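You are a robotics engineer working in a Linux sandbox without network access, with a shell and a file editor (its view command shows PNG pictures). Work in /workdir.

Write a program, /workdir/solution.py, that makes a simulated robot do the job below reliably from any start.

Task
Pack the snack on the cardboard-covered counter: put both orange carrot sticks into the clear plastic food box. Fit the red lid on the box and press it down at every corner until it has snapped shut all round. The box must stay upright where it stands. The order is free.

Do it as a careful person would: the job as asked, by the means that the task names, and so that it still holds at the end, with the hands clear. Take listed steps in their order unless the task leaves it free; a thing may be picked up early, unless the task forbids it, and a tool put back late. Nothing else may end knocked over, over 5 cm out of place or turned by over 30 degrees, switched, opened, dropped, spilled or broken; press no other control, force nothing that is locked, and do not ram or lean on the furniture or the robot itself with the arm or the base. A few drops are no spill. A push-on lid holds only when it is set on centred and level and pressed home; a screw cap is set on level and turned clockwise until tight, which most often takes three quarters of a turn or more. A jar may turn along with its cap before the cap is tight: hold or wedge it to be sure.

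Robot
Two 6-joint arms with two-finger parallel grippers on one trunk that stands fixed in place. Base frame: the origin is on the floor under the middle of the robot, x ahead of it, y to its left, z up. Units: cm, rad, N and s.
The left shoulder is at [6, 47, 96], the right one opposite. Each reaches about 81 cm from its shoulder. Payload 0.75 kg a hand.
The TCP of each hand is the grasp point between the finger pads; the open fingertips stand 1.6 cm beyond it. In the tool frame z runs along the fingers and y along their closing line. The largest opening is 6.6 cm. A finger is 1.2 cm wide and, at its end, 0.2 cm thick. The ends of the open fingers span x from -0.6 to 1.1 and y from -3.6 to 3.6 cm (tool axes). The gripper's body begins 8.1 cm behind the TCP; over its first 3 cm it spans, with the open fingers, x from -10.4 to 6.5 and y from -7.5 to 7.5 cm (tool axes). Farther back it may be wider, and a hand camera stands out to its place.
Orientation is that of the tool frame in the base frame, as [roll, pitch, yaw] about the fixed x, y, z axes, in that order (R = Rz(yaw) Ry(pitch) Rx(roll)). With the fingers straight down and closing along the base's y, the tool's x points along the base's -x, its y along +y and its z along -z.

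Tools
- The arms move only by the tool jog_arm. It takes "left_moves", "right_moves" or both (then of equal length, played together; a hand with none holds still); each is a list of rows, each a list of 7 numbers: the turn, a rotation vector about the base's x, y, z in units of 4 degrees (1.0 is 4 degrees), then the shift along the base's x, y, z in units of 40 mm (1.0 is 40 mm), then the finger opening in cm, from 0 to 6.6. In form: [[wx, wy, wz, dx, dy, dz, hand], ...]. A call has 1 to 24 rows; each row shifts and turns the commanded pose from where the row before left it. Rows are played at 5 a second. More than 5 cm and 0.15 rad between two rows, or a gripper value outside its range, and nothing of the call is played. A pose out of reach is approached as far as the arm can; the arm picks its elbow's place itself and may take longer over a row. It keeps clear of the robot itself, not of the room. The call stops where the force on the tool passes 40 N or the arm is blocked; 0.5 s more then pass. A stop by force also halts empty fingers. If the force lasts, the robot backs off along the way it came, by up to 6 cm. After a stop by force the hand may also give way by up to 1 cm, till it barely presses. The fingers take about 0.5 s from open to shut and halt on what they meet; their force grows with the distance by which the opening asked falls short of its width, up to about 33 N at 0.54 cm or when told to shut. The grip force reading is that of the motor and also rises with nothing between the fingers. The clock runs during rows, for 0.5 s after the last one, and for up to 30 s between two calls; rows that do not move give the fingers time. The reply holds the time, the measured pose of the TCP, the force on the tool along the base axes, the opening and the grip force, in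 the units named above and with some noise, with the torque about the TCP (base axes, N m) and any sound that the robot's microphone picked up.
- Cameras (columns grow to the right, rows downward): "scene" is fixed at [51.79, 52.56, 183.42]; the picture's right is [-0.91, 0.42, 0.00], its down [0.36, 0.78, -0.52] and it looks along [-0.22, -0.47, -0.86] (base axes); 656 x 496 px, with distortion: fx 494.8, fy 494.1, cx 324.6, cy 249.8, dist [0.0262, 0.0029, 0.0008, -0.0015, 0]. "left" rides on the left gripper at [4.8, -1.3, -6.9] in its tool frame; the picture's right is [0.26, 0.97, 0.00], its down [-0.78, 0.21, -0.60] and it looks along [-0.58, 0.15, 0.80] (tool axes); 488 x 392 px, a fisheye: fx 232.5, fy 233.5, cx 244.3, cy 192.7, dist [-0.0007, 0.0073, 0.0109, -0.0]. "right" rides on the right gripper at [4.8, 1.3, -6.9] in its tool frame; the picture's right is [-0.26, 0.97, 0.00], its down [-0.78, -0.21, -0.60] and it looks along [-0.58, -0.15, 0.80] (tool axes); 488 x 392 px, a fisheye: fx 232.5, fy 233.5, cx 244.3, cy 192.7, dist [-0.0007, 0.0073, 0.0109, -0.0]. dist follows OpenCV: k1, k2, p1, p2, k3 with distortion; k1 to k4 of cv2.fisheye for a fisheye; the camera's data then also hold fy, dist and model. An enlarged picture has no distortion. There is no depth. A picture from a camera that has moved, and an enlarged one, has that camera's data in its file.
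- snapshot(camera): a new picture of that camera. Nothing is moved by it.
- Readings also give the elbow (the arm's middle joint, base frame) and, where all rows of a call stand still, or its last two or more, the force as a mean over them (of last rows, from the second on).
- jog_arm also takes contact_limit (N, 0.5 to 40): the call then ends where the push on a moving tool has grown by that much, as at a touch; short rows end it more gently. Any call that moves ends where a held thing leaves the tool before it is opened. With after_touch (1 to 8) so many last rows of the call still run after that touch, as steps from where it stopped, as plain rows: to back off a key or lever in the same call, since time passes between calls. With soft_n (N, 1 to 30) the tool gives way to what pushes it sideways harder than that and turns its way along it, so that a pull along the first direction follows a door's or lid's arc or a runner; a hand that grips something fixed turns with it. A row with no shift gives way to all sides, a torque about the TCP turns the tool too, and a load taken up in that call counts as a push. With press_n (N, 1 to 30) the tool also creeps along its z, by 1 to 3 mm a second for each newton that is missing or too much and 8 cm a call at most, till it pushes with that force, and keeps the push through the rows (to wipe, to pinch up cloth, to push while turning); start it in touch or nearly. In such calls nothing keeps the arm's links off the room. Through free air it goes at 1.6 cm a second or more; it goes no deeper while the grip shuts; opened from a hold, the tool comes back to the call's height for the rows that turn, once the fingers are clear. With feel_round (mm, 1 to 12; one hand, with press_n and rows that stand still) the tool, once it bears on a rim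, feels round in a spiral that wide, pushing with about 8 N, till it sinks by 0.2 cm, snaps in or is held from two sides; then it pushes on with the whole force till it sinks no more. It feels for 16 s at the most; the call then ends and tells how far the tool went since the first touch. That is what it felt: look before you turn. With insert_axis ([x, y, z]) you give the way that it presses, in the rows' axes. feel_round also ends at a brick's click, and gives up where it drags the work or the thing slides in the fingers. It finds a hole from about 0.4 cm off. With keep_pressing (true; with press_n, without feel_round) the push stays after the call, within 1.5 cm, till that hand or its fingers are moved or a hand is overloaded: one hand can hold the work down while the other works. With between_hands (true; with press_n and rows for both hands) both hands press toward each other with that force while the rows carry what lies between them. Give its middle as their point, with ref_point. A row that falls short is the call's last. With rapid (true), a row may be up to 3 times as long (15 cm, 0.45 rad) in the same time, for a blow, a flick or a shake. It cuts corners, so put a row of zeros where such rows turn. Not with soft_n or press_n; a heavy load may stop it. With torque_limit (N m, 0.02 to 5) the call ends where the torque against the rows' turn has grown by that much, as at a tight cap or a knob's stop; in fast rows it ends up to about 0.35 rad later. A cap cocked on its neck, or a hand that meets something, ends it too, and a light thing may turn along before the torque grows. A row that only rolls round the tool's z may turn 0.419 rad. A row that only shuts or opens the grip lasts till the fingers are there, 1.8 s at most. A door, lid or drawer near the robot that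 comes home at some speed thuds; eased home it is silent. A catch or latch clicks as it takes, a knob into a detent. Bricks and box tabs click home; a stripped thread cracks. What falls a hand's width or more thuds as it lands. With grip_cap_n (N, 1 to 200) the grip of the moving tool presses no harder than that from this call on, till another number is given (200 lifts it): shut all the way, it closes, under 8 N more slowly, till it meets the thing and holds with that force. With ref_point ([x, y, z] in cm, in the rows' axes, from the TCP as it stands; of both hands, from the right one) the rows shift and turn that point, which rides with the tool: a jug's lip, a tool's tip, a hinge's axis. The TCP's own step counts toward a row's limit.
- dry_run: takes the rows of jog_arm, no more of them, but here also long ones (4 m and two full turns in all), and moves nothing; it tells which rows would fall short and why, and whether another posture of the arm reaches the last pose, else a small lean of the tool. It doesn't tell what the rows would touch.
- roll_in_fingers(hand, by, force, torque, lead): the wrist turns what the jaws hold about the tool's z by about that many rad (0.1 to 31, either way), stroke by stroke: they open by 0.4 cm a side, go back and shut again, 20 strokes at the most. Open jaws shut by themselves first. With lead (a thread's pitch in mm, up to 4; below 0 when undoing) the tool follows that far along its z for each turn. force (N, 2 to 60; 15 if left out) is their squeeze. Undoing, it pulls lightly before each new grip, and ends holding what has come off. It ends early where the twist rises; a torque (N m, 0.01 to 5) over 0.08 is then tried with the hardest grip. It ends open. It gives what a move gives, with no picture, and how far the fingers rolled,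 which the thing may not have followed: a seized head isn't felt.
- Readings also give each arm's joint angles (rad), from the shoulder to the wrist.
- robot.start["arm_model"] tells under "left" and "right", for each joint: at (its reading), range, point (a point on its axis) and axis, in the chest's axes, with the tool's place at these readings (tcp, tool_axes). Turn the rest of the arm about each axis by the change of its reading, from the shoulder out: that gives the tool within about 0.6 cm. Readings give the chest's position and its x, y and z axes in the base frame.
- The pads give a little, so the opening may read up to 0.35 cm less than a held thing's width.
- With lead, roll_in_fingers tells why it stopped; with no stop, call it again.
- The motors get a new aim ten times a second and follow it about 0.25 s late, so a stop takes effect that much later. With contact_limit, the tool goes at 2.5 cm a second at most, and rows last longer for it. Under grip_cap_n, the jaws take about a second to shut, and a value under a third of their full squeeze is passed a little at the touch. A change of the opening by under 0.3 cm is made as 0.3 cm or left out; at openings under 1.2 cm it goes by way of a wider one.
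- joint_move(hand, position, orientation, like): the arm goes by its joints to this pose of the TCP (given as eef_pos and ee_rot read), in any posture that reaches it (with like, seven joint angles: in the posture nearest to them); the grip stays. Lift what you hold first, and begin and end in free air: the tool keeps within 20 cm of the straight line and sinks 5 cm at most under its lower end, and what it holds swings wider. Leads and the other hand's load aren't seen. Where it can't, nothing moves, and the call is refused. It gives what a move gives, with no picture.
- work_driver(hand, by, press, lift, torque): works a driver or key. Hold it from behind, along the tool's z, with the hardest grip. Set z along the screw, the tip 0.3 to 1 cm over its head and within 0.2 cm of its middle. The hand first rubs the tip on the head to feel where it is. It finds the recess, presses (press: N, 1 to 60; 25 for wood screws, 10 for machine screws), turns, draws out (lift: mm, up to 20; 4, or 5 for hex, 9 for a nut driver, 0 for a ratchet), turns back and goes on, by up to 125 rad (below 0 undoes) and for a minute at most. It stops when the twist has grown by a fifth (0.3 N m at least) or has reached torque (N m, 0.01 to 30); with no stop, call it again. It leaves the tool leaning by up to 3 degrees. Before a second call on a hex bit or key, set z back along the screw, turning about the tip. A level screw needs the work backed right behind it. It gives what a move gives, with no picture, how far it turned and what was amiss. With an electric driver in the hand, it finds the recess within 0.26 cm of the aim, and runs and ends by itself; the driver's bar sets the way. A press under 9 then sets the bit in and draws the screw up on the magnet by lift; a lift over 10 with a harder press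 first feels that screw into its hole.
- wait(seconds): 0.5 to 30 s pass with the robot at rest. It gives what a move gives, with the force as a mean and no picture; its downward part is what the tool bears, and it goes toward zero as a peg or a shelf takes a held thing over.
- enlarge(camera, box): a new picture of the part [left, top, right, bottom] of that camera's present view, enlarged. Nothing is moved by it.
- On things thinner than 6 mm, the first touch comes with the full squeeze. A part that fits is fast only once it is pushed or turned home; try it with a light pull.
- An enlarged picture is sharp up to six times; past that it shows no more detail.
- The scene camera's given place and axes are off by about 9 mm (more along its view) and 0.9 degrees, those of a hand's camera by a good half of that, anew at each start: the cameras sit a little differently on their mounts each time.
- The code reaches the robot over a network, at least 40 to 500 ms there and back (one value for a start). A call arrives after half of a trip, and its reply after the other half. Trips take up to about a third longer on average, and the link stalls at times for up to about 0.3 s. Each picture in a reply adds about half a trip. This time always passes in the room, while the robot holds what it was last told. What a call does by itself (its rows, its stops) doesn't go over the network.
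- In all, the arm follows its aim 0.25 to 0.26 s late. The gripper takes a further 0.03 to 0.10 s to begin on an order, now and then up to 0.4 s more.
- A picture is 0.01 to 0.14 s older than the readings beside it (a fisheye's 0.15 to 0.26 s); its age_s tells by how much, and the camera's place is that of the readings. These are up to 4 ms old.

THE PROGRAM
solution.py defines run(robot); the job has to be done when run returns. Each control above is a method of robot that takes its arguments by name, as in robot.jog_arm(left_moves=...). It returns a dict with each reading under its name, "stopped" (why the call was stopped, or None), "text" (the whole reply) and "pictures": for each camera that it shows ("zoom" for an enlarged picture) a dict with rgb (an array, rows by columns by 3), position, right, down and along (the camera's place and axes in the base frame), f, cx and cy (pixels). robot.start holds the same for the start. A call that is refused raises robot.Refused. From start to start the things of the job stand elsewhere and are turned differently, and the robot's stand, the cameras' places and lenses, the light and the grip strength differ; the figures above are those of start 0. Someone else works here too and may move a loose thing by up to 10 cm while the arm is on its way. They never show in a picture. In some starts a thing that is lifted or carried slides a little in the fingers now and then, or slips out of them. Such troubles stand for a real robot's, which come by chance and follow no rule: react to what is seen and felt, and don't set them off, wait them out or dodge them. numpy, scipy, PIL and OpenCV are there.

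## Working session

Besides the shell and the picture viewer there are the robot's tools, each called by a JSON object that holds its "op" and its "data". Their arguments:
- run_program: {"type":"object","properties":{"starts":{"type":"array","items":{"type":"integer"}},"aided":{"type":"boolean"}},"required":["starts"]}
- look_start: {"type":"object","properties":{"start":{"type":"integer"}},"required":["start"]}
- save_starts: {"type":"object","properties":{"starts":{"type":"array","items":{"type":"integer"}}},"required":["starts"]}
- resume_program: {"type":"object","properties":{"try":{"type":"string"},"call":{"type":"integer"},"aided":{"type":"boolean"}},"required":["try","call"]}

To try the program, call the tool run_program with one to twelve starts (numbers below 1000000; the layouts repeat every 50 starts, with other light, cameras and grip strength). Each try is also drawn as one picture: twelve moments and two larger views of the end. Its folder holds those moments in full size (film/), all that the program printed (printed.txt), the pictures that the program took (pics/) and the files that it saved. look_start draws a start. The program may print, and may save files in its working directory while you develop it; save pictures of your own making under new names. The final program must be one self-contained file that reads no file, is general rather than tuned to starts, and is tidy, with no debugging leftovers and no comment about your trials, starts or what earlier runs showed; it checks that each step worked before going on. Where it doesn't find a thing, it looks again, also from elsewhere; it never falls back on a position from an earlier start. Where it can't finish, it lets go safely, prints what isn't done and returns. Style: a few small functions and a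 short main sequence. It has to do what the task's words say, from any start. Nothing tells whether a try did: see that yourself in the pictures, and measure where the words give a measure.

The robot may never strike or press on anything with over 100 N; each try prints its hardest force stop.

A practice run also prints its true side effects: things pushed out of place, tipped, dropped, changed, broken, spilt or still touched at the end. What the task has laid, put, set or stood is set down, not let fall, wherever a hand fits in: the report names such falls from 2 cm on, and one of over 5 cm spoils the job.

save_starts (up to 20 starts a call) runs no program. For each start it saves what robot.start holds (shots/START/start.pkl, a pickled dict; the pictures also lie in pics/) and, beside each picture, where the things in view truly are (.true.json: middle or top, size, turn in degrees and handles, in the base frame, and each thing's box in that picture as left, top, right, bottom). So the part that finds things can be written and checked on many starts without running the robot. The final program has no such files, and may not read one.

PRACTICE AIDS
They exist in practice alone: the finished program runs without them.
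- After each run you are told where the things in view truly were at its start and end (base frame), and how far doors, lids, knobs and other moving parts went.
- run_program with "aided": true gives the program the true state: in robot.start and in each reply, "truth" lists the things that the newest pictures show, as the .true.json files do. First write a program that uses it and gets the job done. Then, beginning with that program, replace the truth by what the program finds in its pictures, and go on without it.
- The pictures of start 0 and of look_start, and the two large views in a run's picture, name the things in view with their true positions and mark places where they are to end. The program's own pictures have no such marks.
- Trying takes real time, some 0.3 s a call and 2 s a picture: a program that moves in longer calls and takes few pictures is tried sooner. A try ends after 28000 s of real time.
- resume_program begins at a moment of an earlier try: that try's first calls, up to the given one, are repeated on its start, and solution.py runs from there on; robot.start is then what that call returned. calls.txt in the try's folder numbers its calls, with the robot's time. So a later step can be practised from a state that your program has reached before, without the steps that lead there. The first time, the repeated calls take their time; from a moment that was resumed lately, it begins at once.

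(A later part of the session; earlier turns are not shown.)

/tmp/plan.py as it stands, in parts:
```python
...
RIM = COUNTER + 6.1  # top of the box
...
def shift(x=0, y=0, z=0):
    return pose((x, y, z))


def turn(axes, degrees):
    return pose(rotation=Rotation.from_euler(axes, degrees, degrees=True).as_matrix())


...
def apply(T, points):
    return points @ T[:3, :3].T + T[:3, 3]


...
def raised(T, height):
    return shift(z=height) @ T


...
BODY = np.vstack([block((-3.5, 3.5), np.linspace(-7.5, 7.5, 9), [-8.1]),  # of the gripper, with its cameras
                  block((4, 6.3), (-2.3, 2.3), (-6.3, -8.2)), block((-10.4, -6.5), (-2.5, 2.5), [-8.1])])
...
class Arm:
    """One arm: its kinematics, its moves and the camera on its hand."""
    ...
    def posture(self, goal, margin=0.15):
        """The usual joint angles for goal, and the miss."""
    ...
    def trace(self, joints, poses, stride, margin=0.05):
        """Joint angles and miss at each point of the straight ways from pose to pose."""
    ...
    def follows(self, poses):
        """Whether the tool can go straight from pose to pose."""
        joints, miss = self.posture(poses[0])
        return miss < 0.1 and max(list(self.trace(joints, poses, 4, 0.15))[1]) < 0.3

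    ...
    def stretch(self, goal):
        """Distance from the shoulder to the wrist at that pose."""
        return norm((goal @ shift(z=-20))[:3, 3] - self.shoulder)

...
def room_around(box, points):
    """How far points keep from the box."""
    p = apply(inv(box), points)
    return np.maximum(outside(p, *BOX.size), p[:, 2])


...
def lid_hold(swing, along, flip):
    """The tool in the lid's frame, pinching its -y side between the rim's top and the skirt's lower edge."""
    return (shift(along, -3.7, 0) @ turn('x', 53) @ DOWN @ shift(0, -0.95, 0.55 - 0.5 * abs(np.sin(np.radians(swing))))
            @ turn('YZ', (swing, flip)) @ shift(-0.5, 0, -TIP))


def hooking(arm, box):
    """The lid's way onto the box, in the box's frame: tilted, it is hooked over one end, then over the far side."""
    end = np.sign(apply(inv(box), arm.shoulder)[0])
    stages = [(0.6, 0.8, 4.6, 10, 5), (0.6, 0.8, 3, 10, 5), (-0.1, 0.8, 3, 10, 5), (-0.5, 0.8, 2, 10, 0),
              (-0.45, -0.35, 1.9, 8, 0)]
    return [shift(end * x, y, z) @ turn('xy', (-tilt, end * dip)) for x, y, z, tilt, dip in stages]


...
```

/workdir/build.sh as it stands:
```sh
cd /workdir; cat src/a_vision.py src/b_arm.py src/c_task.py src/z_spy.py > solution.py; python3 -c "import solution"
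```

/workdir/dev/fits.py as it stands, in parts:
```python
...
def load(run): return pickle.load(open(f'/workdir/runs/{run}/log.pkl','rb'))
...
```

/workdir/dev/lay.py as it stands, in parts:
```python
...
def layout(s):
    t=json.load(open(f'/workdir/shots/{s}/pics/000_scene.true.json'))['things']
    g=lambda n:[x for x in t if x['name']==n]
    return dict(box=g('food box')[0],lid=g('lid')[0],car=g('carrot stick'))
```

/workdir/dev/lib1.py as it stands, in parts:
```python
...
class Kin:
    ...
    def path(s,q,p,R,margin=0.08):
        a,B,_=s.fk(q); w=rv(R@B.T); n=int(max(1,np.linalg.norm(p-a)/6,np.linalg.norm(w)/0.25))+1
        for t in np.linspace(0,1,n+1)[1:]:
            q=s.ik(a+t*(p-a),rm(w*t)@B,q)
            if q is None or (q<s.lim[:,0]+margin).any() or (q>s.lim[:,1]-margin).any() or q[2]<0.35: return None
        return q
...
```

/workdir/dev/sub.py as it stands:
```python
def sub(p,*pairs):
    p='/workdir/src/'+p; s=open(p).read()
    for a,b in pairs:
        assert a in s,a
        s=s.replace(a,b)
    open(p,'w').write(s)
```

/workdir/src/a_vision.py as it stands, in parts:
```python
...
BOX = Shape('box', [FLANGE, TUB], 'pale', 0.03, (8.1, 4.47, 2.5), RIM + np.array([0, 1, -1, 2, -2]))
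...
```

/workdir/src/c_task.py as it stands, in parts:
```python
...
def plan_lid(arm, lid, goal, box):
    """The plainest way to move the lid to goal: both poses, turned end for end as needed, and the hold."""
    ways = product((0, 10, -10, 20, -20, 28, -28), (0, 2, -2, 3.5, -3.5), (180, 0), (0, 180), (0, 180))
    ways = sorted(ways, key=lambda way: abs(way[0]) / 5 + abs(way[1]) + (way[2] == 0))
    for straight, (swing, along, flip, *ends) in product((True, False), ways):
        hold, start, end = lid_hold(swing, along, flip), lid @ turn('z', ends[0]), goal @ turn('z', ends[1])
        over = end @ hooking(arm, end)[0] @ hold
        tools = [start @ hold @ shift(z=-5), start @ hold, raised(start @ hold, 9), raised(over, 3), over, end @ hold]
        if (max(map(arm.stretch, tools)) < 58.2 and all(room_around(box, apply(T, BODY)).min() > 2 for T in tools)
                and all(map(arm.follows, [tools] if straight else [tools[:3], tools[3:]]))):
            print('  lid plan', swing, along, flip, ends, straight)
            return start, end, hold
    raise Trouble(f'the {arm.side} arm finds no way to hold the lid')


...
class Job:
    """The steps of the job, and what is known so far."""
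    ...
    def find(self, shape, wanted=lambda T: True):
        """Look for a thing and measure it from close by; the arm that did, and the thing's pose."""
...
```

```bash
cd /workdir/dev; cat > t35.py <<'E'
import sys,pickle,time; sys.path[:0]=['/tmp','/workdir/dev']
from plan import *; from lay import layout
np.set_printoptions(precision=2,suppress=True,linewidth=220)
class R: start=pickle.load(open('/workdir/shots/0/start.pkl','rb'))
A=Arm(R,'right'); print(A.limits.T)
def tp(t,top): return shift(*t['centre'][:2],top)@turn('z',t['yaw'])
for s in range(40):
    l=layout(s); print(s,l['box']['centre'][:2],round(l['box']['yaw']%180),l['lid']['centre'][:2],end=' | ')
print()
for s,e in ((1,0),(9,5),(26,5),(8,0),(20,0)):
    l=layout(s); box=tp(l['box'],RIM)@turn('z',e); lid=tp(l['lid'],94.2)@turn('z',e)
    if (lid@lid_hold(0,0,0))[0,2]<0: lid=lid@turn('z',180)
    if (box@lid_hold(0,0,0))[:2,2]@(box[:2,3]-A.shoulder[:2])<0: box=box@turn('z',180)
    for sw in (0,-20,-28,20,28):
        hold=lid_hold(sw,0,180); over=box@hooking(A,box)[0]@hold
        tools=[lid@hold@shift(z=-5),lid@hold,raised(lid@hold,9),raised(over,3),over,box@hold]
        keep=A.limits.copy(); A.limits[5]=-9,9
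        P=[A.posture(T) for T in tools]; A.limits=keep
        print(s,sw,'str',np.array([A.stretch(T) for T in tools]).round(0),'room %.1f'%min(room_around(box,apply(T,BODY)).min() for T in tools),'miss %.1f'%max(p[1] for p in P),P[1][0][3:],P[3][0][3:],P[5][0][3:])
E
python3 t35.py
```

```text
[[-3.05 -1.82  0.6  -3.05  0.05 -3.05]
 [ 3.05  1.22  3.11  3.05  2.2   3.05]]
0 [46.7, 11.0] 169 [41.0, -17.0] | 1 [41.2, -4.4] 11 [36.0, -27.0] | 2 [47.1, -8.4] 79 [36.0, -27.0] | 3 [46.3, -1.7] 125 [41.0, -22.0] | 4 [41.0, 0.3] 151 [36.0, -22.0] | 5 [45.4, -2.3] 67 [36.0, -22.0] | 6 [41.2, 7.4] 105 [31.0, -17.0] | 7 [37.6, -0.3] 92 [36.0, -22.0] | 8 [37.7, 1.9] 44 [31.0, -17.0] | 9 [37.8, 2.3] 20 [36.0, -22.0] | 10 [40.8, -3.8] 92 [36.0, -27.0] | 11 [40.2, -0.8] 89 [36.0, -22.0] | 12 [35.2, 5.0] 26 [31.0, -17.0] | 13 [47.5, -9.7] 160 [41.0, -27.0] | 14 [35.4, 0.8] 24 [31.0, -17.0] | 15 [42.1, 1.2] 85 [31.0, -22.0] | 16 [33.5, -7.8] 12 [31.0, -27.0] | 17 [41.6, 6.5] 96 [31.0, -17.0] | 18 [33.5, -3.0] 139 [31.0, -22.0] | 19 [38.7, 1.9] 14 [31.0, -17.0] | 20 [45.3, 4.3] 57 [36.0, -22.0] | 21 [39.2, 2.8] 153 [36.0, -22.0] | 22 [43.9, -2.2] 45 [41.0, -22.0] | 23 [36.9, 4.5] 138 [31.0, -22.0] | 24 [33.1, 7.5] 148 [31.0, -17.0] | 25 [43.1, 9.7] 161 [41.0, -17.0] | 26 [44.5, -3.7] 3 [36.0, -22.0] | 27 [48.0, -3.7] 85 [36.0, -27.0] | 28 [37.1, 0.8] 13 [31.0, -17.0] | 29 [38.4, -3.8] 25 [36.0, -27.0] | 30 [43.0, 0.3] 122 [41.0, -22.0] | 31 [38.6, 2.1] 171 [36.0, -17.0] | 32 [42.9, -1.7] 45 [41.0, -22.0] | 33 [48.0, -2.3] 95 [36.0, -22.0] | 34 [40.7, -0.2] 83 [36.0, -22.0] | 35 [45.2, 9.5] 96 [41.0, -17.0] | 36 [40.8, -2.9] 131 [36.0, -22.0] | 37 [40.6, -1.1] 34 [36.0, -22.0] | 38 [39.6, 0.6] 38 [36.0, -22.0] | 39 [44.9, 3.4] 163 [41.0, -22.0] | 
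1 0 str [25. 25. 29. 50. 49. 46.] room 5.5 miss 0.0 [-1.28  0.87  0.51] [0.71 1.17 3.33] [ 1.03  1.08 -3.31]
1 -20 str [33. 31. 35. 44. 43. 40.] room 5.0 miss 0.0 [-1.06  1.23  0.43] [ 0.64  0.66 -2.91] [ 1.27  0.62 -3.5 ]
1 -28 str [36. 34. 37. 42. 40. 38.] room 4.5 miss 0.0 [-1.    1.36  0.41] [ 0.56  0.46 -2.81] [ 1.49  0.43 -3.69]
1 20 str [18. 19. 25. 56. 55. 53.] room 4.1 miss 0.0 [-1.78  0.42  0.78] [0.78 1.66 3.39] [0.96 1.54 3.11]
1 28 str [16. 17. 23. 59. 58. 56.] room 3.4 miss 0.2 [-2.49  0.26  1.37] [0.83 1.82 3.45] [0.96 1.72 3.17]
9 0 str [27. 27. 32. 55. 54. 52.] room 5.5 miss 0.0 [-1.29  0.85  0.48] [0.72 1.33 3.3 ] [0.97 1.24 3.03]
9 -20 str [35. 34. 37. 48. 47. 45.] room 5.0 miss 0.0 [-1.07  1.22  0.39] [0.71 0.81 3.25] [ 1.16  0.77 -3.45]
9 -28 str [38. 36. 39. 46. 44. 43.] room 4.5 miss 0.0 [-1.01  1.36  0.36] [0.7  0.59 3.25] [ 1.32  0.58 -3.59]
9 20 str [20. 22. 27. 61. 60. 59.] room 4.1 miss 1.2 [-1.84  0.41  0.84] [0.81 1.65 3.36] [ 0.96  1.7  -3.07]
9 28 str [18. 20. 25. 64. 63. 62.] room 3.4 miss 2.3 [-2.52  0.29  1.41] [ 0.87  1.67 -2.93] [0.99 1.72 3.2 ]
26 0 str [27. 27. 32. 52. 51. 49.] room 5.5 miss 0.0 [-1.29  0.85  0.48] [ 0.69  1.17 -2.9 ] [ 1.02  1.07 -3.24]
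26 -20 str [35. 34. 37. 46. 45. 42.] room 5.0 miss 0.0 [-1.07  1.22  0.39] [ 0.59  0.67 -2.84] [ 1.23  0.59 -3.43]
26 -28 str [38. 36. 39. 44. 43. 40.] room 4.5 miss 0.0 [-1.01  1.36  0.36] [ 0.49  0.46 -2.73] [ 1.43  0.41 -3.6 ]
26 20 str [20. 22. 27. 59. 57. 55.] room 4.1 miss 0.1 [-1.84  0.41  0.84] [0.78 1.68 3.47] [0.96 1.55 3.18]
26 28 str [18. 20. 25. 61. 60. 58.] room 3.4 miss 1.0 [-2.52  0.29  1.41] [0.85 1.71 3.46] [0.98 1.75 3.27]
8 0 str [33. 32. 36. 60. 59. 58.] room 5.5 miss 0.6 [-1.11  1.08  0.55] [0.77 1.61 3.12] [0.92 1.65 3.02]
8 -20 str [41. 39. 42. 52. 51. 51.] room 5.0 miss 0.0 [-0.92  1.43  0.43] [0.82 1.16 2.95] [1.04 1.16 2.77]
8 -28 str [44. 42. 45. 50. 48. 48.] room 4.4 miss 0.0 [-0.87  1.56  0.4 ] [0.89 0.96 2.87] [1.15 0.98 2.65]
8 20 str [25. 25. 30. 67. 66. 65.] room 4.1 miss 3.3 [-1.48  0.73  0.78] [ 0.83  1.64 -3.17] [ 0.95  1.68 -3.27]
8 28 str [21. 23. 28. 69. 68. 68.] room 3.4 miss 4.4 [-1.75  0.6   0.98] [ 0.85  1.66 -3.17] [ 0.96  1.69 -3.27]
20 0 str [29. 29. 33. 69. 68. 68.] room 5.5 miss 4.0 [-1.23  0.93  0.51] [-0.85  1.27  0.16] [-1.    1.31  0.22]
20 -20 str [37. 36. 39. 75. 74. 75.] room 5.0 miss 6.7 [-1.02  1.29  0.4 ] [-0.87  1.3   0.15] [-1.    1.33  0.22]
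20 -28 str [40. 38. 41. 78. 77. 77.] room 4.5 miss 7.8 [-0.96  1.43  0.37] [-0.87  1.32  0.15] [-1.    1.34  0.21]
20 20 str [21. 23. 28. 62. 60. 61.] room 4.1 miss 1.2 [-1.69  0.53  0.79] [-0.84  1.25  0.15] [-1.    1.28  0.22]
20 28 str [19. 21. 26. 59. 57. 58.] room 3.4 miss 0.1 [-2.14  0.38  1.15] [-0.83  1.24  0.15] [-1.01  1.25  0.24]
```

```bash
cd /workdir/dev; cat > t35.py <<'E'
import sys,pickle,time; sys.path[:0]=['/tmp','/workdir/dev']
from plan import *; from lay import layout
np.set_printoptions(precision=2,suppress=True,linewidth=220)
class R: start=pickle.load(open('/workdir/shots/0/start.pkl','rb'))
A=Arm(R,'right')
def tp(t,top): return shift(*t['centre'][:2],top)@turn('z',t['yaw'])
for s,e in ((1,0),(9,5),(9,-5)):
    l=layout(s); box=tp(l['box'],RIM)@turn('z',e); lid=tp(l['lid'],94.2)@turn('z',e)
    if (lid@lid_hold(0,0,0))[0,2]<0: lid=lid@turn('z',180)
    if (box@lid_hold(0,0,0))[:2,2]@(box[:2,3]-A.shoulder[:2])<0: box=box@turn('z',180)
    for sw in (0,-10,-20,-28,10,20):
        hold=lid_hold(sw,0,0); way=hooking(A,box); over=box@way[0]@hold
        tools=[lid@hold@shift(z=-5),lid@hold,raised(lid@hold,4),raised(lid@hold,9),raised(over,3),over,box@way[-1]@hold]
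        keep=A.limits.copy(); A.limits[5]=-9,9
        P=np.array([A.posture(T)[0] for T in tools]); pa=np.array(list(A.trace(P[0],tools,4,.05))[0]); A.limits=keep
        print(s,sw,'q7',(P[:,5]+np.pi)%(2*np.pi)-np.pi,'path q7 %.2f..%.2f q6min %.2f'%(pa[:,5].min(),pa[:,5].max(),pa[:,4].min()),'room %.1f'%min(room_around(box,apply(T,BODY)).min() for T in tools),A.follows(tools[:4]),A.follows(tools[4:]))
E
python3 t35.py
```

```text
1 0 q7 [-2.74 -2.64 -2.86 -3.08  0.19  0.12  0.07] path q7 0.07..3.64 q6min 0.39 room 7.0 False True
1 -10 q7 [-2.74 -2.68 -2.85 -3.03  0.19  0.11  0.04] path q7 0.04..3.60 q6min 0.39 room 6.3 False True
1 -20 q7 [-2.75 -2.71 -2.85 -3.01  0.23  0.13  0.03] path q7 0.03..3.57 q6min 0.36 room 5.7 False True
1 -28 q7 [-2.76 -2.73 -2.85 -2.99  0.31  0.18  0.02] path q7 0.02..3.55 q6min 0.31 room 5.1 False True
1 10 q7 [-2.77 -2.56 -2.88  3.11  0.21  0.15  0.11] path q7 0.11..3.72 q6min 0.36 room 7.4 False True
1 20 q7 [-2.85 -2.32 -2.89  2.91  0.27  0.2   0.17] path q7 0.17..3.96 q6min 0.29 room 6.9 False True
9 0 q7 [-2.76 -2.66 -2.86 -3.08  0.18  0.11  0.09] path q7 0.09..3.63 q6min 0.37 room 7.0 False True
9 -10 q7 [-2.77 -2.71 -2.87 -3.05  0.13  0.06  0.03] path q7 0.03..3.57 q6min 0.39 room 6.3 False True
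9 -20 q7 [-2.79 -2.75 -2.88 -3.03  0.11  0.03 -0.02] path q7 -0.02..3.53 q6min 0.34 room 5.7 False True
9 -28 q7 [-2.81 -2.78 -2.89 -3.03  0.11 -0.   -0.06] path q7 -0.06..3.51 q6min 0.29 room 5.1 False True
9 10 q7 [-2.75 -2.55 -2.85  3.13  0.23  0.18  0.17] path q7 0.18..3.73 q6min 0.33 room 7.4 False False
9 20 q7 [-2.73 -2.26 -2.79  2.98  0.21  0.18  0.16] path q7 0.20..4.03 q6min 0.26 room 6.9 False False
9 0 q7 [-2.67 -2.61 -2.77 -2.95  0.29  0.22  0.17] path q7 0.17..3.67 q6min 0.42 room 7.0 True True
9 -10 q7 [-2.71 -2.67 -2.8  -2.95  0.3   0.23  0.15] path q7 0.15..3.61 q6min 0.43 room 6.3 True True
9 -20 q7 [-2.75 -2.72 -2.83 -2.96  0.37  0.28  0.16] path q7 0.16..3.56 q6min 0.40 room 5.7 False True
9 -28 q7 [-2.78 -2.75 -2.85 -2.97  0.5   0.39  0.2 ] path q7 0.20..3.53 q6min 0.36 room 5.1 False True
9 10 q7 [-2.62 -2.51 -2.73 -2.96  0.32  0.25  0.21] path q7 0.21..3.77 q6min 0.37 room 7.4 True True
9 20 q7 [-2.56 -2.34 -2.65 -2.98  0.35  0.31  0.28] path q7 0.29..3.94 q6min 0.28 room 6.9 True False
```

```bash
cd /workdir/dev; python3 - <<'E'
from sub import sub
sub('c_task.py',("[tools[:3], tools[3:]]","[tools[:2], tools[3:]]"))
E
cd ..; cat src/a_vision.py src/b_arm.py src/c_task.py > /tmp/plan.py; export OMP_NUM_THREADS=1; cd dev; (python3 t34.py 2 > /tmp/o1 & python3 t34.py 3 > /tmp/o2; wait); cat /tmp/o1 /tmp/o2 | tr '|' '\n' | grep "SPLIT\|FAIL\|miss"
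```

```text
 1 0 0 0 SPLIT 2s 
 miss 0.7 miss 0.0 54 [ 18.6 -38.9  95.3] [ 54.2   2.1 122.7] [ 1.1 -0.4  2.5 -1.2  0.9 -2.9] [0.6 0.4 1.3 0.7 1.2 0.1]
 9 0 0 0 SPLIT 2s 
 miss 0.5 miss 0.0 43 [ 18.7 -32.7  94.9] [ 50.2   7.9 122.7] [ 1.2 -0.1  2.3 -1.1  1.  -2.9] [0.7 0.4 1.2 0.7 1.3 0.2]
```

```bash
cd /workdir; cat >> src/z_spy.py <<'E'
MODE = 'lid'
if MODE == 'lid':
    def _pack(self): self.witness, self.box = self.find(BOX); return True
    Job.pack_stick = _pack; Job.shut_lid = lambda self: None
E
sh build.sh; python3 dev/fake.py 0 | tail -5
```

```text
! end 58 62.20000000000027
 1.1919147968292236
```

{"op": "run_program", "data": {"starts": [1,13,8,9,26,0,5,16], "aided": true}}

```text
start 1: the program ran to its end; ended at 248 s after 152 calls; force stops 0; side effects: none; picture: runs/021_start1/film.png
truly, at the start (base frame, cm): carrot stick middle [46.5, 24.6, 92.0], turned -7.0 degrees; food box middle [41.2, -4.4, 94.5], turned -169.0 degrees; carrot stick middle [39.8, 17.6, 92.0], turned 127.0 degrees; lid middle [36.0, -27.0, 93.3], turned -90.0 degrees; battery pack middle [56.9, 1.0, 94.1], turned -90.0 degrees; outer right hinge screw middle [59.7, 13.6, 94.6], slid to 0.0 (shut 0.0, open 1.2); inner right hinge screw middle [59.7, 18.4, 94.6], slid to 0.0 (shut 0.0, open 1.2); right door hinge middle [61.8, 16.0, 93.8], slid to -0.0 (shut 0.0, open 0.8)
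truly, at the end (base frame, cm): carrot stick middle [46.5, 24.6, 92.0], turned -7.0 degrees; food box middle [42.2, -5.3, 94.5], turned -168.0 degrees; carrot stick middle [39.8, 17.6, 92.0], turned 127.0 degrees; countertop sample middle [43.0, -68.5, 94.5], turned -90.0 degrees; countertop sample middle [42.9, -68.6, 92.5], turned -93.0 degrees
truly, parts that move: outer right hinge screw slides from 0 (shut) to 12 (open) mm: 0 at the start, 0 to 0 on the way, 0 at the end; inner right hinge screw slides from 0 (shut) to 12 (open) mm: 0 at the start, 0 to 0 on the way, 0 at the end; right door hinge slides from 0 (shut) to 8 (open) mm: -0 at the start, -0 to -0 on the way, -0 at the end; cordless driver trigger slides from 0 (shut) to 8 (open) mm: -0 at the start, -0 to -0 on the way, -0 at the end; driver bit turns from 0 (shut) to 360 (open) degrees: -0 at the start, -0 to -0 on the way, -0 at the end; driver direction switch turns from 0 (shut) to 50 (open) degrees: 0 at the start, 0 to 0 on the way, 0 at the end; suction lifter pump slides from 0 (shut) to 12 (open) mm: -0 at the start, -0 to -0 on the way, -0 at the end; left door hinge slides from 0 (shut) to 8 (open) mm: -0 at the start, -0 to -0 on the way, -0 at the end
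! the lid does not sit level on the box 57 104.8
! the lid did not sit right 82 140.8
! end 152 247.9

start 13: the program ran to its end; ended at 117 s after 60 calls; force stops 0; side effects: none; picture: runs/021_start13/film.png
truly, at the start (base frame, cm): carrot stick middle [45.1, 15.4, 92.0], turned 32.0 degrees; food box middle [47.5, -9.7, 94.5], turned -20.0 degrees; carrot stick middle [44.2, 24.9, 92.0], turned 99.0 degrees; lid middle [41.0, -27.0, 93.3], turned -90.0 degrees; battery pack middle [61.9, 1.0, 94.1], turned -90.0 degrees; outer right hinge screw middle [64.7, 13.6, 94.6], slid to 0.0 (shut 0.0, open 1.2); inner right hinge screw middle [64.7, 18.4, 94.6], slid to 0.0 (shut 0.0, open 1.2)
truly, at the end (base frame, cm): carrot stick middle [45.1, 15.4, 92.0], turned 32.0 degrees; food box middle [47.8, -10.5, 94.5], turned -21.0 degrees; carrot stick middle [44.2, 24.9, 92.0], turned 99.0 degrees; countertop sample middle [48.0, -68.5, 94.5], turned -90.0 degrees; countertop sample middle [47.9, -68.6, 92.5], turned -93.0 degrees
truly, parts that move: outer right hinge screw slides from 0 (shut) to 12 (open) mm: 0 at the start, 0 to 0 on the way, 0 at the end; inner right hinge screw slides from 0 (shut) to 12 (open) mm: 0 at the start, 0 to 0 on the way, 0 at the end; cordless driver trigger slides from 0 (shut) to 8 (open) mm: -0 at the start, -0 to -0 on the way, -0 at the end; driver bit turns from 0 (shut) to 360 (open) degrees: -0 at the start, -0 to -0 on the way, -0 at the end; right door hinge slides from 0 (shut) to 8 (open) mm: -0 at the start, -0 to -0 on the way, -0 at the end; driver direction switch turns from 0 (shut) to 50 (open) degrees: 0 at the start, 0 to 0 on the way, 0 at the end
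! end 60 116.8

start 8: the program ran to its end; ended at 348 s after 177 calls; force stops 0; side effects: none; picture: runs/021_start8/film.png
truly, at the start (base frame, cm): carrot stick middle [43.1, 30.5, 92.0], turned -96.0 degrees; food box middle [37.7, 1.9, 94.5], turned -136.0 degrees; carrot stick middle [26.9, 31.1, 92.0], turned 132.0 degrees; countertop sample middle [38.0, -58.5, 94.5], turned -90.0 degrees; countertop sample middle [38.0, -58.6, 92.5], turned -92.0 degrees; battery pack middle [51.9, 11.0, 94.1], turned -90.0 degrees; countertop sample middle [38.1, -71.1, 94.5], turned -90.0 degrees; outer right hinge screw middle [54.7, 23.6, 94.6], slid to 0.0 (shut 0.0, open 1.2); countertop sample middle [38.1, -71.2, 92.5], turned -87.0 degrees; inner right hinge screw middle [54.7, 28.4, 94.6], slid to 0.0 (shut 0.0, open 1.2); right door hinge middle [56.8, 26.0, 93.8], slid to -0.0 (shut 0.0, open 0.8); lid middle [31.0, -17.0, 93.3], turned -90.0 degrees; quartz offcut middle [62.0, -49.0, 92.5], turned -87.0 degrees; cordless driver trigger middle [63.1, 8.2, 94.1], slid to -0.0 (shut 0.0, open 0.8); countertop sample middle [38.1, -83.3, 94.5], turned -92.0 degrees; cordless driver middle [62.2, 9.3, 94.1], turned -90.0 degrees
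truly, at the end (base frame, cm): carrot stick middle [43.1, 30.5, 92.0], turned -96.0 degrees; food box middle [40.2, 0.6, 94.5], turned -136.0 degrees; carrot stick middle [26.9, 31.1, 92.0], turned 132.0 degrees; countertop sample middle [38.0, -58.5, 94.5], turned -90.0 degrees; countertop sample middle [38.0, -58.6, 92.5], turned -92.0 degrees; countertop sample middle [38.1, -71.1, 94.5], turned -90.0 degrees; countertop sample middle [38.1, -71.2, 92.5], turned -87.0 degrees; inner right hinge screw middle [54.7, 28.4, 94.6], slid to 0.0 (shut 0.0, open 1.2)
truly, parts that move: outer right hinge screw slides from 0 (shut) to 12 (open) mm: 0 at the start, 0 to 0 on the way, 0 at the end; inner right hinge screw slides from 0 (shut) to 12 (open) mm: 0 at the start, 0 to 0 on the way, 0 at the end; right door hinge slides from 0 (shut) to 8 (open) mm: -0 at the start, -0 to -0 on the way, -0 at the end; cordless driver trigger slides from 0 (shut) to 8 (open) mm: -0 at the start, -0 to -0 on the way, -0 at the end; left door hinge slides from 0 (shut) to 8 (open) mm: -0 at the start, -0 to -0 on the way, -0 at the end; driver bit turns from 0 (shut) to 360 (open) degrees: -0 at the start, -0 to -0 on the way, -0 at the end; driver direction switch turns from 0 (shut) to 50 (open) degrees: 0 at the start, 0 to 0 on the way, 0 at the end; suction lifter pump slides from 0 (shut) to 12 (open) mm: -0 at the start, -0 to -0 on the way, -0 at the end
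! the lid does not sit level on the box 61 134.7
! the lid did not sit right 91 190.5
! the lid does not sit level on the box 173 331.2
! Not done: the carrot sticks are in the box, but the lid is not shut.
! end 177 348.0

start 9: the program ran to its end; ended at 231 s after 104 calls; force stops 0; side effects: none; picture: runs/021_start9/film.png
truly, at the start (base frame, cm): carrot stick middle [45.3, 17.6, 92.0], turned -89.0 degrees; food box middle [37.8, 2.3, 94.5], turned 20.0 degrees; carrot stick middle [36.6, 16.6, 92.0], turned -153.0 degrees; lid middle [36.0, -22.0, 93.3], turned -90.0 degrees; battery pack middle [56.9, 6.0, 94.1], turned -90.0 degrees; outer right hinge screw middle [59.7, 18.6, 94.6], slid to 0.0 (shut 0.0, open 1.2); inner right hinge screw middle [59.7, 23.4, 94.6], slid to 0.0 (shut 0.0, open 1.2); right door hinge middle [61.8, 21.0, 93.8], slid to -0.0 (shut 0.0, open 0.8)
truly, at the end (base frame, cm): carrot stick middle [45.3, 17.6, 92.0], turned -89.0 degrees; food box middle [38.7, 1.7, 94.5], turned 23.0 degrees; carrot stick middle [36.6, 16.6, 92.0], turned -153.0 degrees; countertop sample middle [43.0, -63.5, 94.5], turned -90.0 degrees; countertop sample middle [42.9, -63.6, 92.5], turned -93.0 degrees; lid middle [35.8, -21.7, 93.3], turned -89.0 degrees; countertop sample middle [43.1, -76.1, 94.5], turned -90.0 degrees; countertop sample middle [43.0, -76.2, 92.5], turned -87.0 degrees
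truly, parts that move: outer right hinge screw slides from 0 (shut) to 12 (open) mm: 0 at the start, 0 to 0 on the way, 0 at the end; inner right hinge screw slides from 0 (shut) to 12 (open) mm: 0 at the start, 0 to 0 on the way, 0 at the end; right door hinge slides from 0 (shut) to 8 (open) mm: -0 at the start, -0 to -0 on the way, -0 at the end; cordless driver trigger slides from 0 (shut) to 8 (open) mm: -0 at the start, -0 to -0 on the way, -0 at the end; driver bit turns from 0 (shut) to 360 (open) degrees: -0 at the start, -0 to -0 on the way, -0 at the end; suction lifter pump slides from 0 (shut) to 12 (open) mm: -0 at the start, -0 to -0 on the way, -0 at the end; driver direction switch turns from 0 (shut) to 50 (open) degrees: 0 at the start, 0 to 0 on the way, 0 at the end; left door hinge slides from 0 (shut) to 8 (open) mm: -0 at the start, -0 to -0 on the way, -0 at the end
! the left camera does not find the box 20 73.0
! the lid does not sit level on the box 73 169.9
! the lid did not sit right 95 208.8
! Not done: the carrot sticks are in the box, but the lid is not shut.
! end 104 230.8

start 26: the program ran to its end; ended at 128 s after 63 calls; force stops 0; side effects: none; picture: runs/021_start26/film.png
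truly, at the start (base frame, cm): carrot stick middle [36.8, 14.4, 92.0], turned 46.0 degrees; food box middle [44.5, -3.7, 94.5], turned -177.0 degrees; carrot stick middle [39.1, 27.6, 92.0], turned -116.0 degrees; lid middle [36.0, -22.0, 93.3], turned -90.0 degrees; battery pack middle [56.9, 6.0, 94.1], turned -90.0 degrees; outer right hinge screw middle [59.7, 18.6, 94.6], slid to 0.0 (shut 0.0, open 1.2); right door hinge middle [61.8, 21.0, 93.8], slid to -0.0 (shut 0.0, open 0.8)
truly, at the end (base frame, cm): carrot stick middle [36.8, 14.4, 92.0], turned 46.0 degrees; food box middle [45.1, -4.2, 94.5], turned -177.0 degrees; carrot stick middle [39.1, 27.6, 92.0], turned -116.0 degrees; countertop sample middle [43.0, -63.5, 94.5], turned -90.0 degrees; countertop sample middle [42.9, -63.6, 92.5], turned -93.0 degrees; countertop sample middle [43.1, -76.1, 94.5], turned -90.0 degrees; countertop sample middle [43.0, -76.2, 92.5], turned -87.0 degrees
truly, parts that move: outer right hinge screw slides from 0 (shut) to 12 (open) mm: 0 at the start, 0 to 0 on the way, 0 at the end; right door hinge slides from 0 (shut) to 8 (open) mm: -0 at the start, -0 to -0 on the way, -0 at the end; cordless driver trigger slides from 0 (shut) to 8 (open) mm: -0 at the start, -0 to -0 on the way, -0 at the end; driver bit turns from 0 (shut) to 360 (open) degrees: -0 at the start, -0 to -0 on the way, -0 at the end; distance meter measure button slides from 0 (shut) to 3 (open) mm: -0 at the start, -0 to -0 on the way, -0 at the end; distance meter clear button slides from 0 (shut) to 3 (open) mm: -0 at the start, -0 to -0 on the way, -0 at the end; suction lifter pump slides from 0 (shut) to 12 (open) mm: -0 at the start, -0 to -0 on the way, -0 at the end
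! end 63 128.2

start 0: the program ran to its end; ended at 279 s after 135 calls; force stops 0; side effects: none; picture: runs/021_start0/film.png
truly, at the start (base frame, cm): carrot stick middle [54.4, 26.8, 92.0], turned 124.0 degrees; food box middle [46.7, 11.0, 94.5], turned -11.0 degrees; carrot stick middle [44.8, 39.0, 92.0], turned -25.0 degrees; countertop sample middle [48.0, -58.5, 94.5], turned -90.0 degrees; countertop sample middle [48.0, -58.6, 92.5], turned -92.0 degrees; countertop sample middle [48.1, -71.1, 94.5], turned -90.0 degrees; countertop sample middle [48.1, -71.2, 92.5], turned -87.0 degrees; lid middle [41.0, -17.0, 93.3], turned -90.0 degrees; battery pack middle [61.9, 11.0, 94.1], turned -90.0 degrees; outer right hinge screw middle [64.7, 23.6, 94.6], slid to 0.0 (shut 0.0, open 1.2)
truly, at the end (base frame, cm): carrot stick middle [54.4, 26.8, 92.0], turned 124.0 degrees; food box middle [46.7, 11.0, 94.5], turned -11.0 degrees; carrot stick middle [44.8, 39.0, 92.0], turned -25.0 degrees; countertop sample middle [48.0, -58.5, 94.5], turned -90.0 degrees; countertop sample middle [48.0, -58.6, 92.5], turned -92.0 degrees; lid middle [41.0, -17.0, 93.3], turned -90.0 degrees; countertop sample middle [48.1, -71.1, 94.5], turned -90.0 degrees; countertop sample middle [48.1, -71.2, 92.5], turned -87.0 degrees
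truly, parts that move: outer right hinge screw slides from 0 (shut) to 12 (open) mm: 0 at the start, 0 to 0 on the way, 0 at the end; inner right hinge screw slides from 0 (shut) to 12 (open) mm: 0 at the start, 0 to 0 on the way, 0 at the end; right door hinge slides from 0 (shut) to 8 (open) mm: -0 at the start, -0 to -0 on the way, -0 at the end; cordless driver trigger slides from 0 (shut) to 8 (open) mm: -0 at the start, -0 to -0 on the way, -0 at the end; driver bit turns from 0 (shut) to 360 (open) degrees: -0 at the start, -0 to -0 on the way, -0 at the end; driver direction switch turns from 0 (shut) to 50 (open) degrees: 0 at the start, 0 to 0 on the way, 0 at the end; inner left hinge screw slides from 0 (shut) to 12 (open) mm: 0 at the start, 0 to 0 on the way, 0 at the end; left door hinge slides from 0 (shut) to 8 (open) mm: -0 at the start, -0 to -0 on the way, -0 at the end
! the lid is not held properly 38 86.2
! the lid is not held properly 75 150.0
! the box does not seem to stand level
! the box does not seem to stand level
! the lid is not held properly 131 264.7
! Not done: the carrot sticks are in the box, but the lid is not shut.
! end 135 278.7

start 5: the program ran to its end; ended at 129 s after 63 calls; force stops 0; side effects: none; picture: runs/021_start5/film.png
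truly, at the start (base frame, cm): carrot stick middle [35.7, 13.2, 92.0], turned 36.0 degrees; food box middle [45.4, -2.3, 94.5], turned 67.0 degrees; carrot stick middle [35.5, 18.6, 92.0], turned -1.0 degrees; lid middle [36.0, -22.0, 93.3], turned -90.0 degrees; battery pack middle [56.9, 6.0, 94.1], turned -90.0 degrees; right door hinge middle [61.8, 21.0, 93.8], slid to -0.0 (shut 0.0, open 0.8)
truly, at the end (base frame, cm): carrot stick middle [35.7, 13.2, 92.0], turned 36.0 degrees; food box middle [44.2, -1.3, 94.5], turned 68.0 degrees; carrot stick middle [35.5, 18.6, 92.0], turned -1.0 degrees; countertop sample middle [43.0, -63.5, 94.5], turned -90.0 degrees; countertop sample middle [43.0, -63.6, 92.5], turned -92.0 degrees; countertop sample middle [43.1, -76.1, 94.5], turned -90.0 degrees; countertop sample middle [43.1, -76.2, 92.5], turned -87.0 degrees
truly, parts that move: right door hinge slides from 0 (shut) to 8 (open) mm: -0 at the start, -0 to -0 on the way, -0 at the end; cordless driver trigger slides from 0 (shut) to 8 (open) mm: -0 at the start, -0 to -0 on the way, -0 at the end; driver bit turns from 0 (shut) to 360 (open) degrees: -0 at the start, -0 to -0 on the way, -0 at the end; outer right hinge screw slides from 0 (shut) to 12 (open) mm: 0 at the start, 0 to 0 on the way, 0 at the end; inner right hinge screw slides from 0 (shut) to 12 (open) mm: 0 at the start, 0 to 0 on the way, 0 at the end; left door hinge slides from 0 (shut) to 8 (open) mm: -0 at the start, -0 to -0 on the way, -0 at the end; distance meter measure button slides from 0 (shut) to 3 (open) mm: -0 at the start, -0 to -0 on the way, -0 at the end; distance meter clear button slides from 0 (shut) to 3 (open) mm: -0 at the start, -0 to -0 on the way, -0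 at the end
! end 63 129.0

start 16: the program ran to its end; ended at 216 s after 111 calls; force stops 0; side effects: none; picture: runs/021_start16/film.png
truly, at the start (base frame, cm): carrot stick middle [41.3, 4.7, 92.0], turned -65.0 degrees; food box middle [33.5, -7.8, 94.5], turned -168.0 degrees; carrot stick middle [35.6, 29.6, 92.0], turned 42.0 degrees; lid middle [31.0, -27.0, 93.3], turned -90.0 degrees; battery pack middle [51.9, 1.0, 94.1], turned -90.0 degrees; right door hinge middle [56.8, 16.0, 93.8], slid to -0.0 (shut 0.0, open 0.8); quartz offcut middle [62.0, -35.0, 92.5], turned -93.0 degrees; cordless driver trigger middle [63.1, -1.8, 94.1], slid to -0.0 (shut 0.0, open 0.8); driver bit middle [67.5, -9.1, 94.1], turned to -0.0 degrees (shut 0.0, open 360.0)
truly, at the end (base frame, cm): carrot stick middle [41.3, 4.7, 92.0], turned -65.0 degrees; food box middle [33.7, -7.5, 94.5], turned -162.0 degrees; carrot stick middle [35.6, 29.6, 92.0], turned 42.0 degrees; lid middle [31.6, -27.5, 93.3], turned -93.0 degrees; countertop sample middle [38.0, -68.5, 94.5], turned -90.0 degrees; countertop sample middle [37.9, -68.6, 92.5], turned -93.0 degrees; left door hinge middle [56.8, 42.0, 93.8], slid to -0.0 (shut 0.0, open 0.8); countertop sample middle [38.1, -81.1, 94.5], turned -90.0 degrees
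truly, parts that move: right door hinge slides from 0 (shut) to 8 (open) mm: -0 at the start, -0 to -0 on the way, -0 at the end; cordless driver trigger slides from 0 (shut) to 8 (open) mm: -0 at the start, -0 to -0 on the way, -0 at the end; driver bit turns from 0 (shut) to 360 (open) degrees: -0 at the start, -0 to -0 on the way, -0 at the end; left door hinge slides from 0 (shut) to 8 (open) mm: -0 at the start, -0 to -0 on the way, -0 at the end; outer right hinge screw slides from 0 (shut) to 12 (open) mm: 0 at the start, 0 to 0 on the way, 0 at the end; suction lifter pump slides from 0 (shut) to 12 (open) mm: -0 at the start, -0 to -0 on the way, -0 at the end; inner right hinge screw slides from 0 (shut) to 12 (open) mm: 0 at the start, 0 to 0 on the way, 0 at the end; inner left hinge screw slides from 0 (shut) to 12 (open) mm: 0 at the start, 0 to 0 on the way, 0 at the end
! the left camera does not find the box 14 47.9
! the right arm was stopped: stopped in row 7 (right hand): the held thing left the tool; the commanded pose is now the measured one 73 148.6
! the lid did not sit right 99 191.6
! Not done: the carrot sticks are in the box, but the lid is not shut.
! end 111 216.0
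```

```bash
cd /workdir; cat > dev/h.sh <<'E'
# h.sh RUN... : hooking summary
for r in "$@"; do echo "== $r"; grep "see \|goal\|^!\|lid plan\|held lid\|gripped\|^  box" /workdir/runs/$r/out.txt | sed 's/  */ /g; s/\[ /[/g; s/ \]/]/g; s/, /,/g' | awk '/goal/{n++; next} /lid plan/{n=0} {if (!($1=="see" && n>0 && n<3)) print ($1=="see"?n:""), $0}' | cut -c1-130; done
E
sh dev/h.sh 021_start1 021_start8 021_start9 021_start0 021_start16
```

```text
== 021_start1
  lid plan -28 2 0 [0,0] True
  gripped 1.93 [(35.9,-27.0,93.4,-90.0,1)]
  held lid [0.17 0.05 0.04 -0.37 -0.1 0.26] 0.88 1.93 [(36.0,-26.9,97.2,-90.0,1)]
0  see [-1.33 0.04 5.94 -12.98 -5.95 0.14] 0.87 true [1.22 -0.03 5.9] 1 tilt 14 36
  box [0.03 0. -0. 0.04 -0. 0.09] 0.92
3  see [0.22 0.78 2.99 -10.06 -5.16 0.05] 0.90 true [0.16 -0.74 2.9] 1 tilt 12 48
4  see [0.51 0.74 2. -10.09 0.18 -0.16] 0.91 true [-0.13 -0.69 1.9] 0 tilt 10 51
5  see [0.41 -0.37 1.76 -7.43 1.42 0.6] 0.92 true [0.05 -0.22 1.7] -2 tilt 8 54
5  see [0.53 -0.75 1.32 -1.06 3.57 1.63] 0.97 true [-0.1 0.02 1.3] -1 tilt 4 57
 ! the lid does not sit level on the box 57 104.8
  lid plan -20 0 0 [0,0] True
  gripped 1.93 [(41.8,-4.8,98.0,-167.0,4)]
  held lid [-0.29 0.01 0.05 -1.19 0.49 0.15] 0.86 1.93 [(41.9,-4.7,101.7,-166.0,5)]
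 ! the lid did not sit right 82 140.8
  lid plan -28 0 0 [0,0] True
  gripped 1.93 [(35.2,-27.2,93.3,-90.0,0)]
  held lid [0.04 0.04 0.06 -0.13 0.01 -0.13] 0.89 1.93 [(35.4,-27.1,97.2,-90.0,0)]
0  see [-1.13 -0.31 5.2 -15.45 -5.31 0.62] 0.86 true [1.17 -0.25 5.5] 1 tilt 14 124
  box [-0.02 -0. -0. 0.04 -0.01 0.03] 0.87
3  see [0.16 0.76 2.96 -10.11 -4.73 -0.23] 0.92 true [0.13 -0.84 2.9] 0 tilt 11 141
4  see [0.55 0.77 1.96 -10.16 0.22 0.] 0.97 true [-0.05 -0.71 1.9] 0 tilt 11 144
5  see [0.37 -0.41 1.93 -7.66 -0.2 -0.04] 0.97 true [-0.02 -0.1 1.8] 0 tilt 8 147
5  see [0.38 -0.67 0.93 0.34 0.24 -0.36] 0.99 true [0.02 0.1 0.9] 0 tilt 0 150
 ! end 152 247.9
== 021_start8
  lid plan -20 0 180 [0,0] True
  gripped 1.94 [(30.9,-17.0,93.4,-90.0,1)]
  held lid [0.04 0.12 0.11 -1. 0.11 0.19] 0.83 1.94 [(31.0,-16.8,97.2,-90.0,1)]
0  see [-1.2 1.1 4.74 -13.72 -3.88 1.61] 0.87 true [1.15 -0.97 4.6] 2 tilt 15 41
  box [-0.02 -0. -0. 0.02 -0. -0.09] 0.98
3  see [0.25 0.8 2.97 -9.97 -4.82 -0.19] 0.92 true [-0. -0.71 2.8] 0 tilt 12 52
4  see [0.42 0.76 2. -9.98 0.09 0.32] 0.92 true [-0.07 -0.64 1.8] 0 tilt 10 55
5  see [0.44 -0.31 2.03 -7.74 -0.37 0.08] 0.91 true [0.14 -0.28 1.9] 0 tilt 8 58
5  see [0.39 -0.34 1.62 -6.08 -2.93 0.14] 0.95 true [0.07 -0.21 1.5] 0 tilt 7 61
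 ! the lid does not sit level on the box 61 134.7
  lid plan -20 0 0 [0,0] True
  gripped 1.9 [(38.2,2.1,98.2,-135.0,8)]
  held lid [0.05 0.07 0.09 -0.84 0.03 0.03] 0.83 1.9 [(38.4,2.2,101.7,-136.0,8)]
 ! the lid did not sit right 91 190.5
  lid plan -20 0 180 [0,0] True
  gripped 1.94 [(30.1,-17.2,93.4,-89.0,1)]
  held lid [0. 0.05 0.18 -1.01 -0.02 0.21] 0.86 1.94 [(30.3,-17.0,97.5,-89.0,1)]
0  see [-1.23 1.57 5.02 -13.2 -4.86 1.32] 0.87 true [1.15 -0.83 3.9] 2 tilt 17 136
  box [0.01 0.06 0. 0.01 -0.02 -0.82] 0.75
3  see [0.09 0.89 2.82 -9.14 -2.91 0.98] 0.95 true [0.01 -0.85 1.8] 1 tilt 13 164
4  see [0.39 0.8 2.39 -7.27 0.14 1.26] 0.92 true [-0.05 -0.92 1.3] 2 tilt 11 167
5  see [0.36 -0.28 2.31 -6.76 0.07 0.32] 0.92 true [-0.06 -0.78 1.3] 1 tilt 10 170
5  see [0.28 -1.77 1.68 2.96 0.05 -0.71] 0.98 true [0. 0. 0.9] 0 tilt 0 173
 ! the lid does not sit level on the box 173 331.2
 ! Not done: the carrot sticks are in the box,but the lid is not shut.
 ! end 177 348.0
== 021_start9
  lid plan -28 0 0 [0,0] True
 ! the left camera does not find the box 20 73.0
  lid plan -28 0 0 [0,0] True
  gripped 1.92 [(35.9,-22.0,93.4,-90.0,1)]
  held lid [0.02 0.04 0.07 -0.7 -0.09 -0.05] 0.87 1.92 [(36.3,-22.0,97.3,-90.0,1)]
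0  see [-0.97 1.07 6.36 -11.63 -4.22 -1.42] 0.87 true [-0.93 0.66 5.8] 1 tilt 14 54
  box [-0.01 0.01 -0. 0. -0. 0.42] 0.66
3  see [0.22 0.82 2.95 -10.32 -5.15 -0.06] 0.92 true [-0.17 0.39 2.4] 2 tilt 14 64
4  see [0.63 0.72 2.14 -9.97 0.18 -0.66] 0.96 true [0.05 0.41 1.6] 1 tilt 12 67
5  see [0.5 -0.27 1.97 -7.52 0. 0.16] 0.95 true [-0.05 0.13 1.5] 0 tilt 10 70
5  see [0.61 -0.74 1.32 1.85 1.16 0.25] 0.98 true [0. 0. 0.9] 0 tilt 0 73
 ! the lid does not sit level on the box 73 169.9
  lid plan -10 0 0 [0,0] True
  gripped 1.92 [(38.8,1.7,97.6,-157.0,0)]
  held lid [-0.02 0.11 0.09 0.11 0.04 -0.11] 0.80 1.92 [(38.7,1.7,100.8,-157.0,1)]
 ! the lid did not sit right 95 208.8
 ! Not done: the carrot sticks are in the box,but the lid is not shut.
 ! end 104 230.8
== 021_start0
  lid plan 0 -2 180 [180,180] True
  gripped 0.0 [(41.0,-17.0,93.3,-90.0,0)]
  held lid [1.07 2.28 -0.87 10.59 -19.04 -29.38] 0.44 0.0 [(41.0,-17.0,93.3,-90.0,0)]
 ! the lid is not held properly 38 86.2
  lid plan 0 -2 180 [180,180] True
  gripped 0.0 [(41.0,-17.0,93.3,-90.0,0)]
  held lid [-3.22 -0.48 -0.43 2.08 -33.1 -31.02] 0.24 0.0 [(41.0,-17.0,93.3,-90.0,0)]
 ! the lid is not held properly 75 150.0
 ! the box does not seem to stand level
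 ! the box does not seem to stand level
  lid plan -10 -2 180 [180,180] True
  gripped 0.0 [(41.0,-17.0,93.3,-90.0,0)]
  held lid [-0.27 4.45 -4.26 -20.29 -0.71 1.28] 0.61 0.0 [(41.0,-17.0,93.3,-90.0,0)]
 ! the lid is not held properly 131 264.7
 ! Not done: the carrot sticks are in the box,but the lid is not shut.
 ! end 135 278.7
== 021_start16
  lid plan -20 0 0 [0,0] True
 ! the left camera does not find the box 14 47.9
  lid plan -20 0 0 [0,0] True
  gripped 1.93 [(30.8,-27.0,93.4,-90.0,1)]
  held lid [0.03 0.07 -0.01 -2.27 -0.09 0.31] 0.86 1.93 [(30.8,-27.0,97.2,-90.0,1)]
0  see [-0.54 0.78 7.87 -8.06 -5.76 -2.07] 0.91 true [0.02 0.1 6.5] -1 tilt 13 47
  box [-0.01 -0.01 0. 0.03 -0.01 -0.04] 0.74
 ! the right arm was stopped: stopped in row 7 (right hand): the held thing left the tool; the commanded pose is now the measured 
  lid plan 0 0 180 [0,0] True
  gripped 1.93 [(33.1,-9.1,98.5,-172.0,11)]
  held lid [0.4 0.17 0.02 -2.41 0.29 0.25] 0.84 1.93 [(33.1,-9.1,102.3,-171.0,11)]
 ! the lid did not sit right 99 191.6
 ! Not done: the carrot sticks are in the box,but the lid is not shut.
 ! end 111 216.0
```

```bash
cd /workdir; sh dev/h.sh 021_start13 021_start26 021_start5
```

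```text
== 021_start13
  lid plan -28 -2 180 [180,180] True
  gripped 1.92 [(41.2,-27.0,93.4,-90.0,1)]
  held lid [-0.1 0.34 0. 0.37 -0.41 -1.52] 0.67 1.92 [(41.1,-27.0,96.7,-90.0,2)]
0  see [-0.06 -0.32 6.54 -9.5 -2.34 0.32] 0.90 true [0.04 -0.41 6.2] 0 tilt 10 36
  box [-0. -0.01 -0. 0.05 -0. 0.19] 0.99
3  see [0.09 0.93 3.11 -9.88 -5.23 0.1] 0.93 true [-0.05 0.73 2.8] 0 tilt 12 48
4  see [0.57 0.86 1.98 -9.9 -0. -0.01] 0.96 true [0.03 0.76 1.7] 1 tilt 10 51
5  see [0.54 -0.37 1.83 -8.05 -0.2 -0.12] 0.95 true [0.06 0.13 1.6] 1 tilt 8 54
5  see [0.57 -0.64 1.13 0.21 0.16 -0.36] 0.99 true [0. -0. 0.9] 0 tilt 0 57
 ! end 60 116.8
== 021_start26
  lid plan 0 0 0 [180,0] False
  gripped 1.94 [(36.1,-22.0,93.4,-90.0,1)]
  held lid [0. 0.08 -0.01 -0.26 -0.32 0.09] 0.77 1.9 [(36.1,-21.8,96.9,-89.0,1)]
0  see [0.25 0.33 6.89 -2.57 -1.13 -2.22] 0.82 true [-0.33 -0.48 6.7] -3 tilt 3 39
  box [0.01 0.04 -0.01 0.04 -0. 0.1] 0.86
3  see [0.09 0.99 2.91 -10.27 -5.06 0.49] 0.98 true [0.07 -1. 2.9] 1 tilt 12 52
4  see [0.57 0.75 1.97 -10.2 0.39 -0.83] 0.97 true [-0.12 -0.7 1.9] 0 tilt 11 55
5  see [0.63 -0.47 2.06 -8. 0.16 0.09] 0.98 true [-0. -0.1 2.] 0 tilt 9 58
5  see [0.61 -0.8 0.87 0.49 -0.75 0.45] 0.98 true [0. 0. 0.9] 0 tilt 0 61
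 ! end 63 128.2
== 021_start5
  lid plan 0 2 180 [180,180] True
  gripped 1.95 [(36.1,-22.0,93.4,-90.0,1)]
  held lid [-0.09 0.1 -0. -2.3 -0.54 -0.75] 0.85 1.92 [(36.1,-22.2,97.3,-90.0,1)]
0  see [0.41 -0.1 7.86 -8.87 9.07 2.69] 0.84 true [-0.16 0.37 7.7] 3 tilt 12 38
  box [0. 0. 0.01 -0.03 -0. -0.23] 0.97
3  see [-0.06 0.93 2.86 -9.97 4.54 -0.24] 0.92 true [-0.04 -0.67 2.7] 0 tilt 11 51
4  see [-0.5 0.77 2.06 -10.23 0.03 0.] 0.92 true [0.14 -0.59 1.9] 0 tilt 10 54
5  see [-0.46 -0.51 1.75 -7.74 -0.54 0.18] 0.94 true [-0.05 -0.13 1.6] 0 tilt 7 57
5  see [-0.47 -1.38 1.01 -0.32 0.15 0.45] 0.98 true [-0. 0. 0.9] 0 tilt 0 60
 ! end 63 129.0
```

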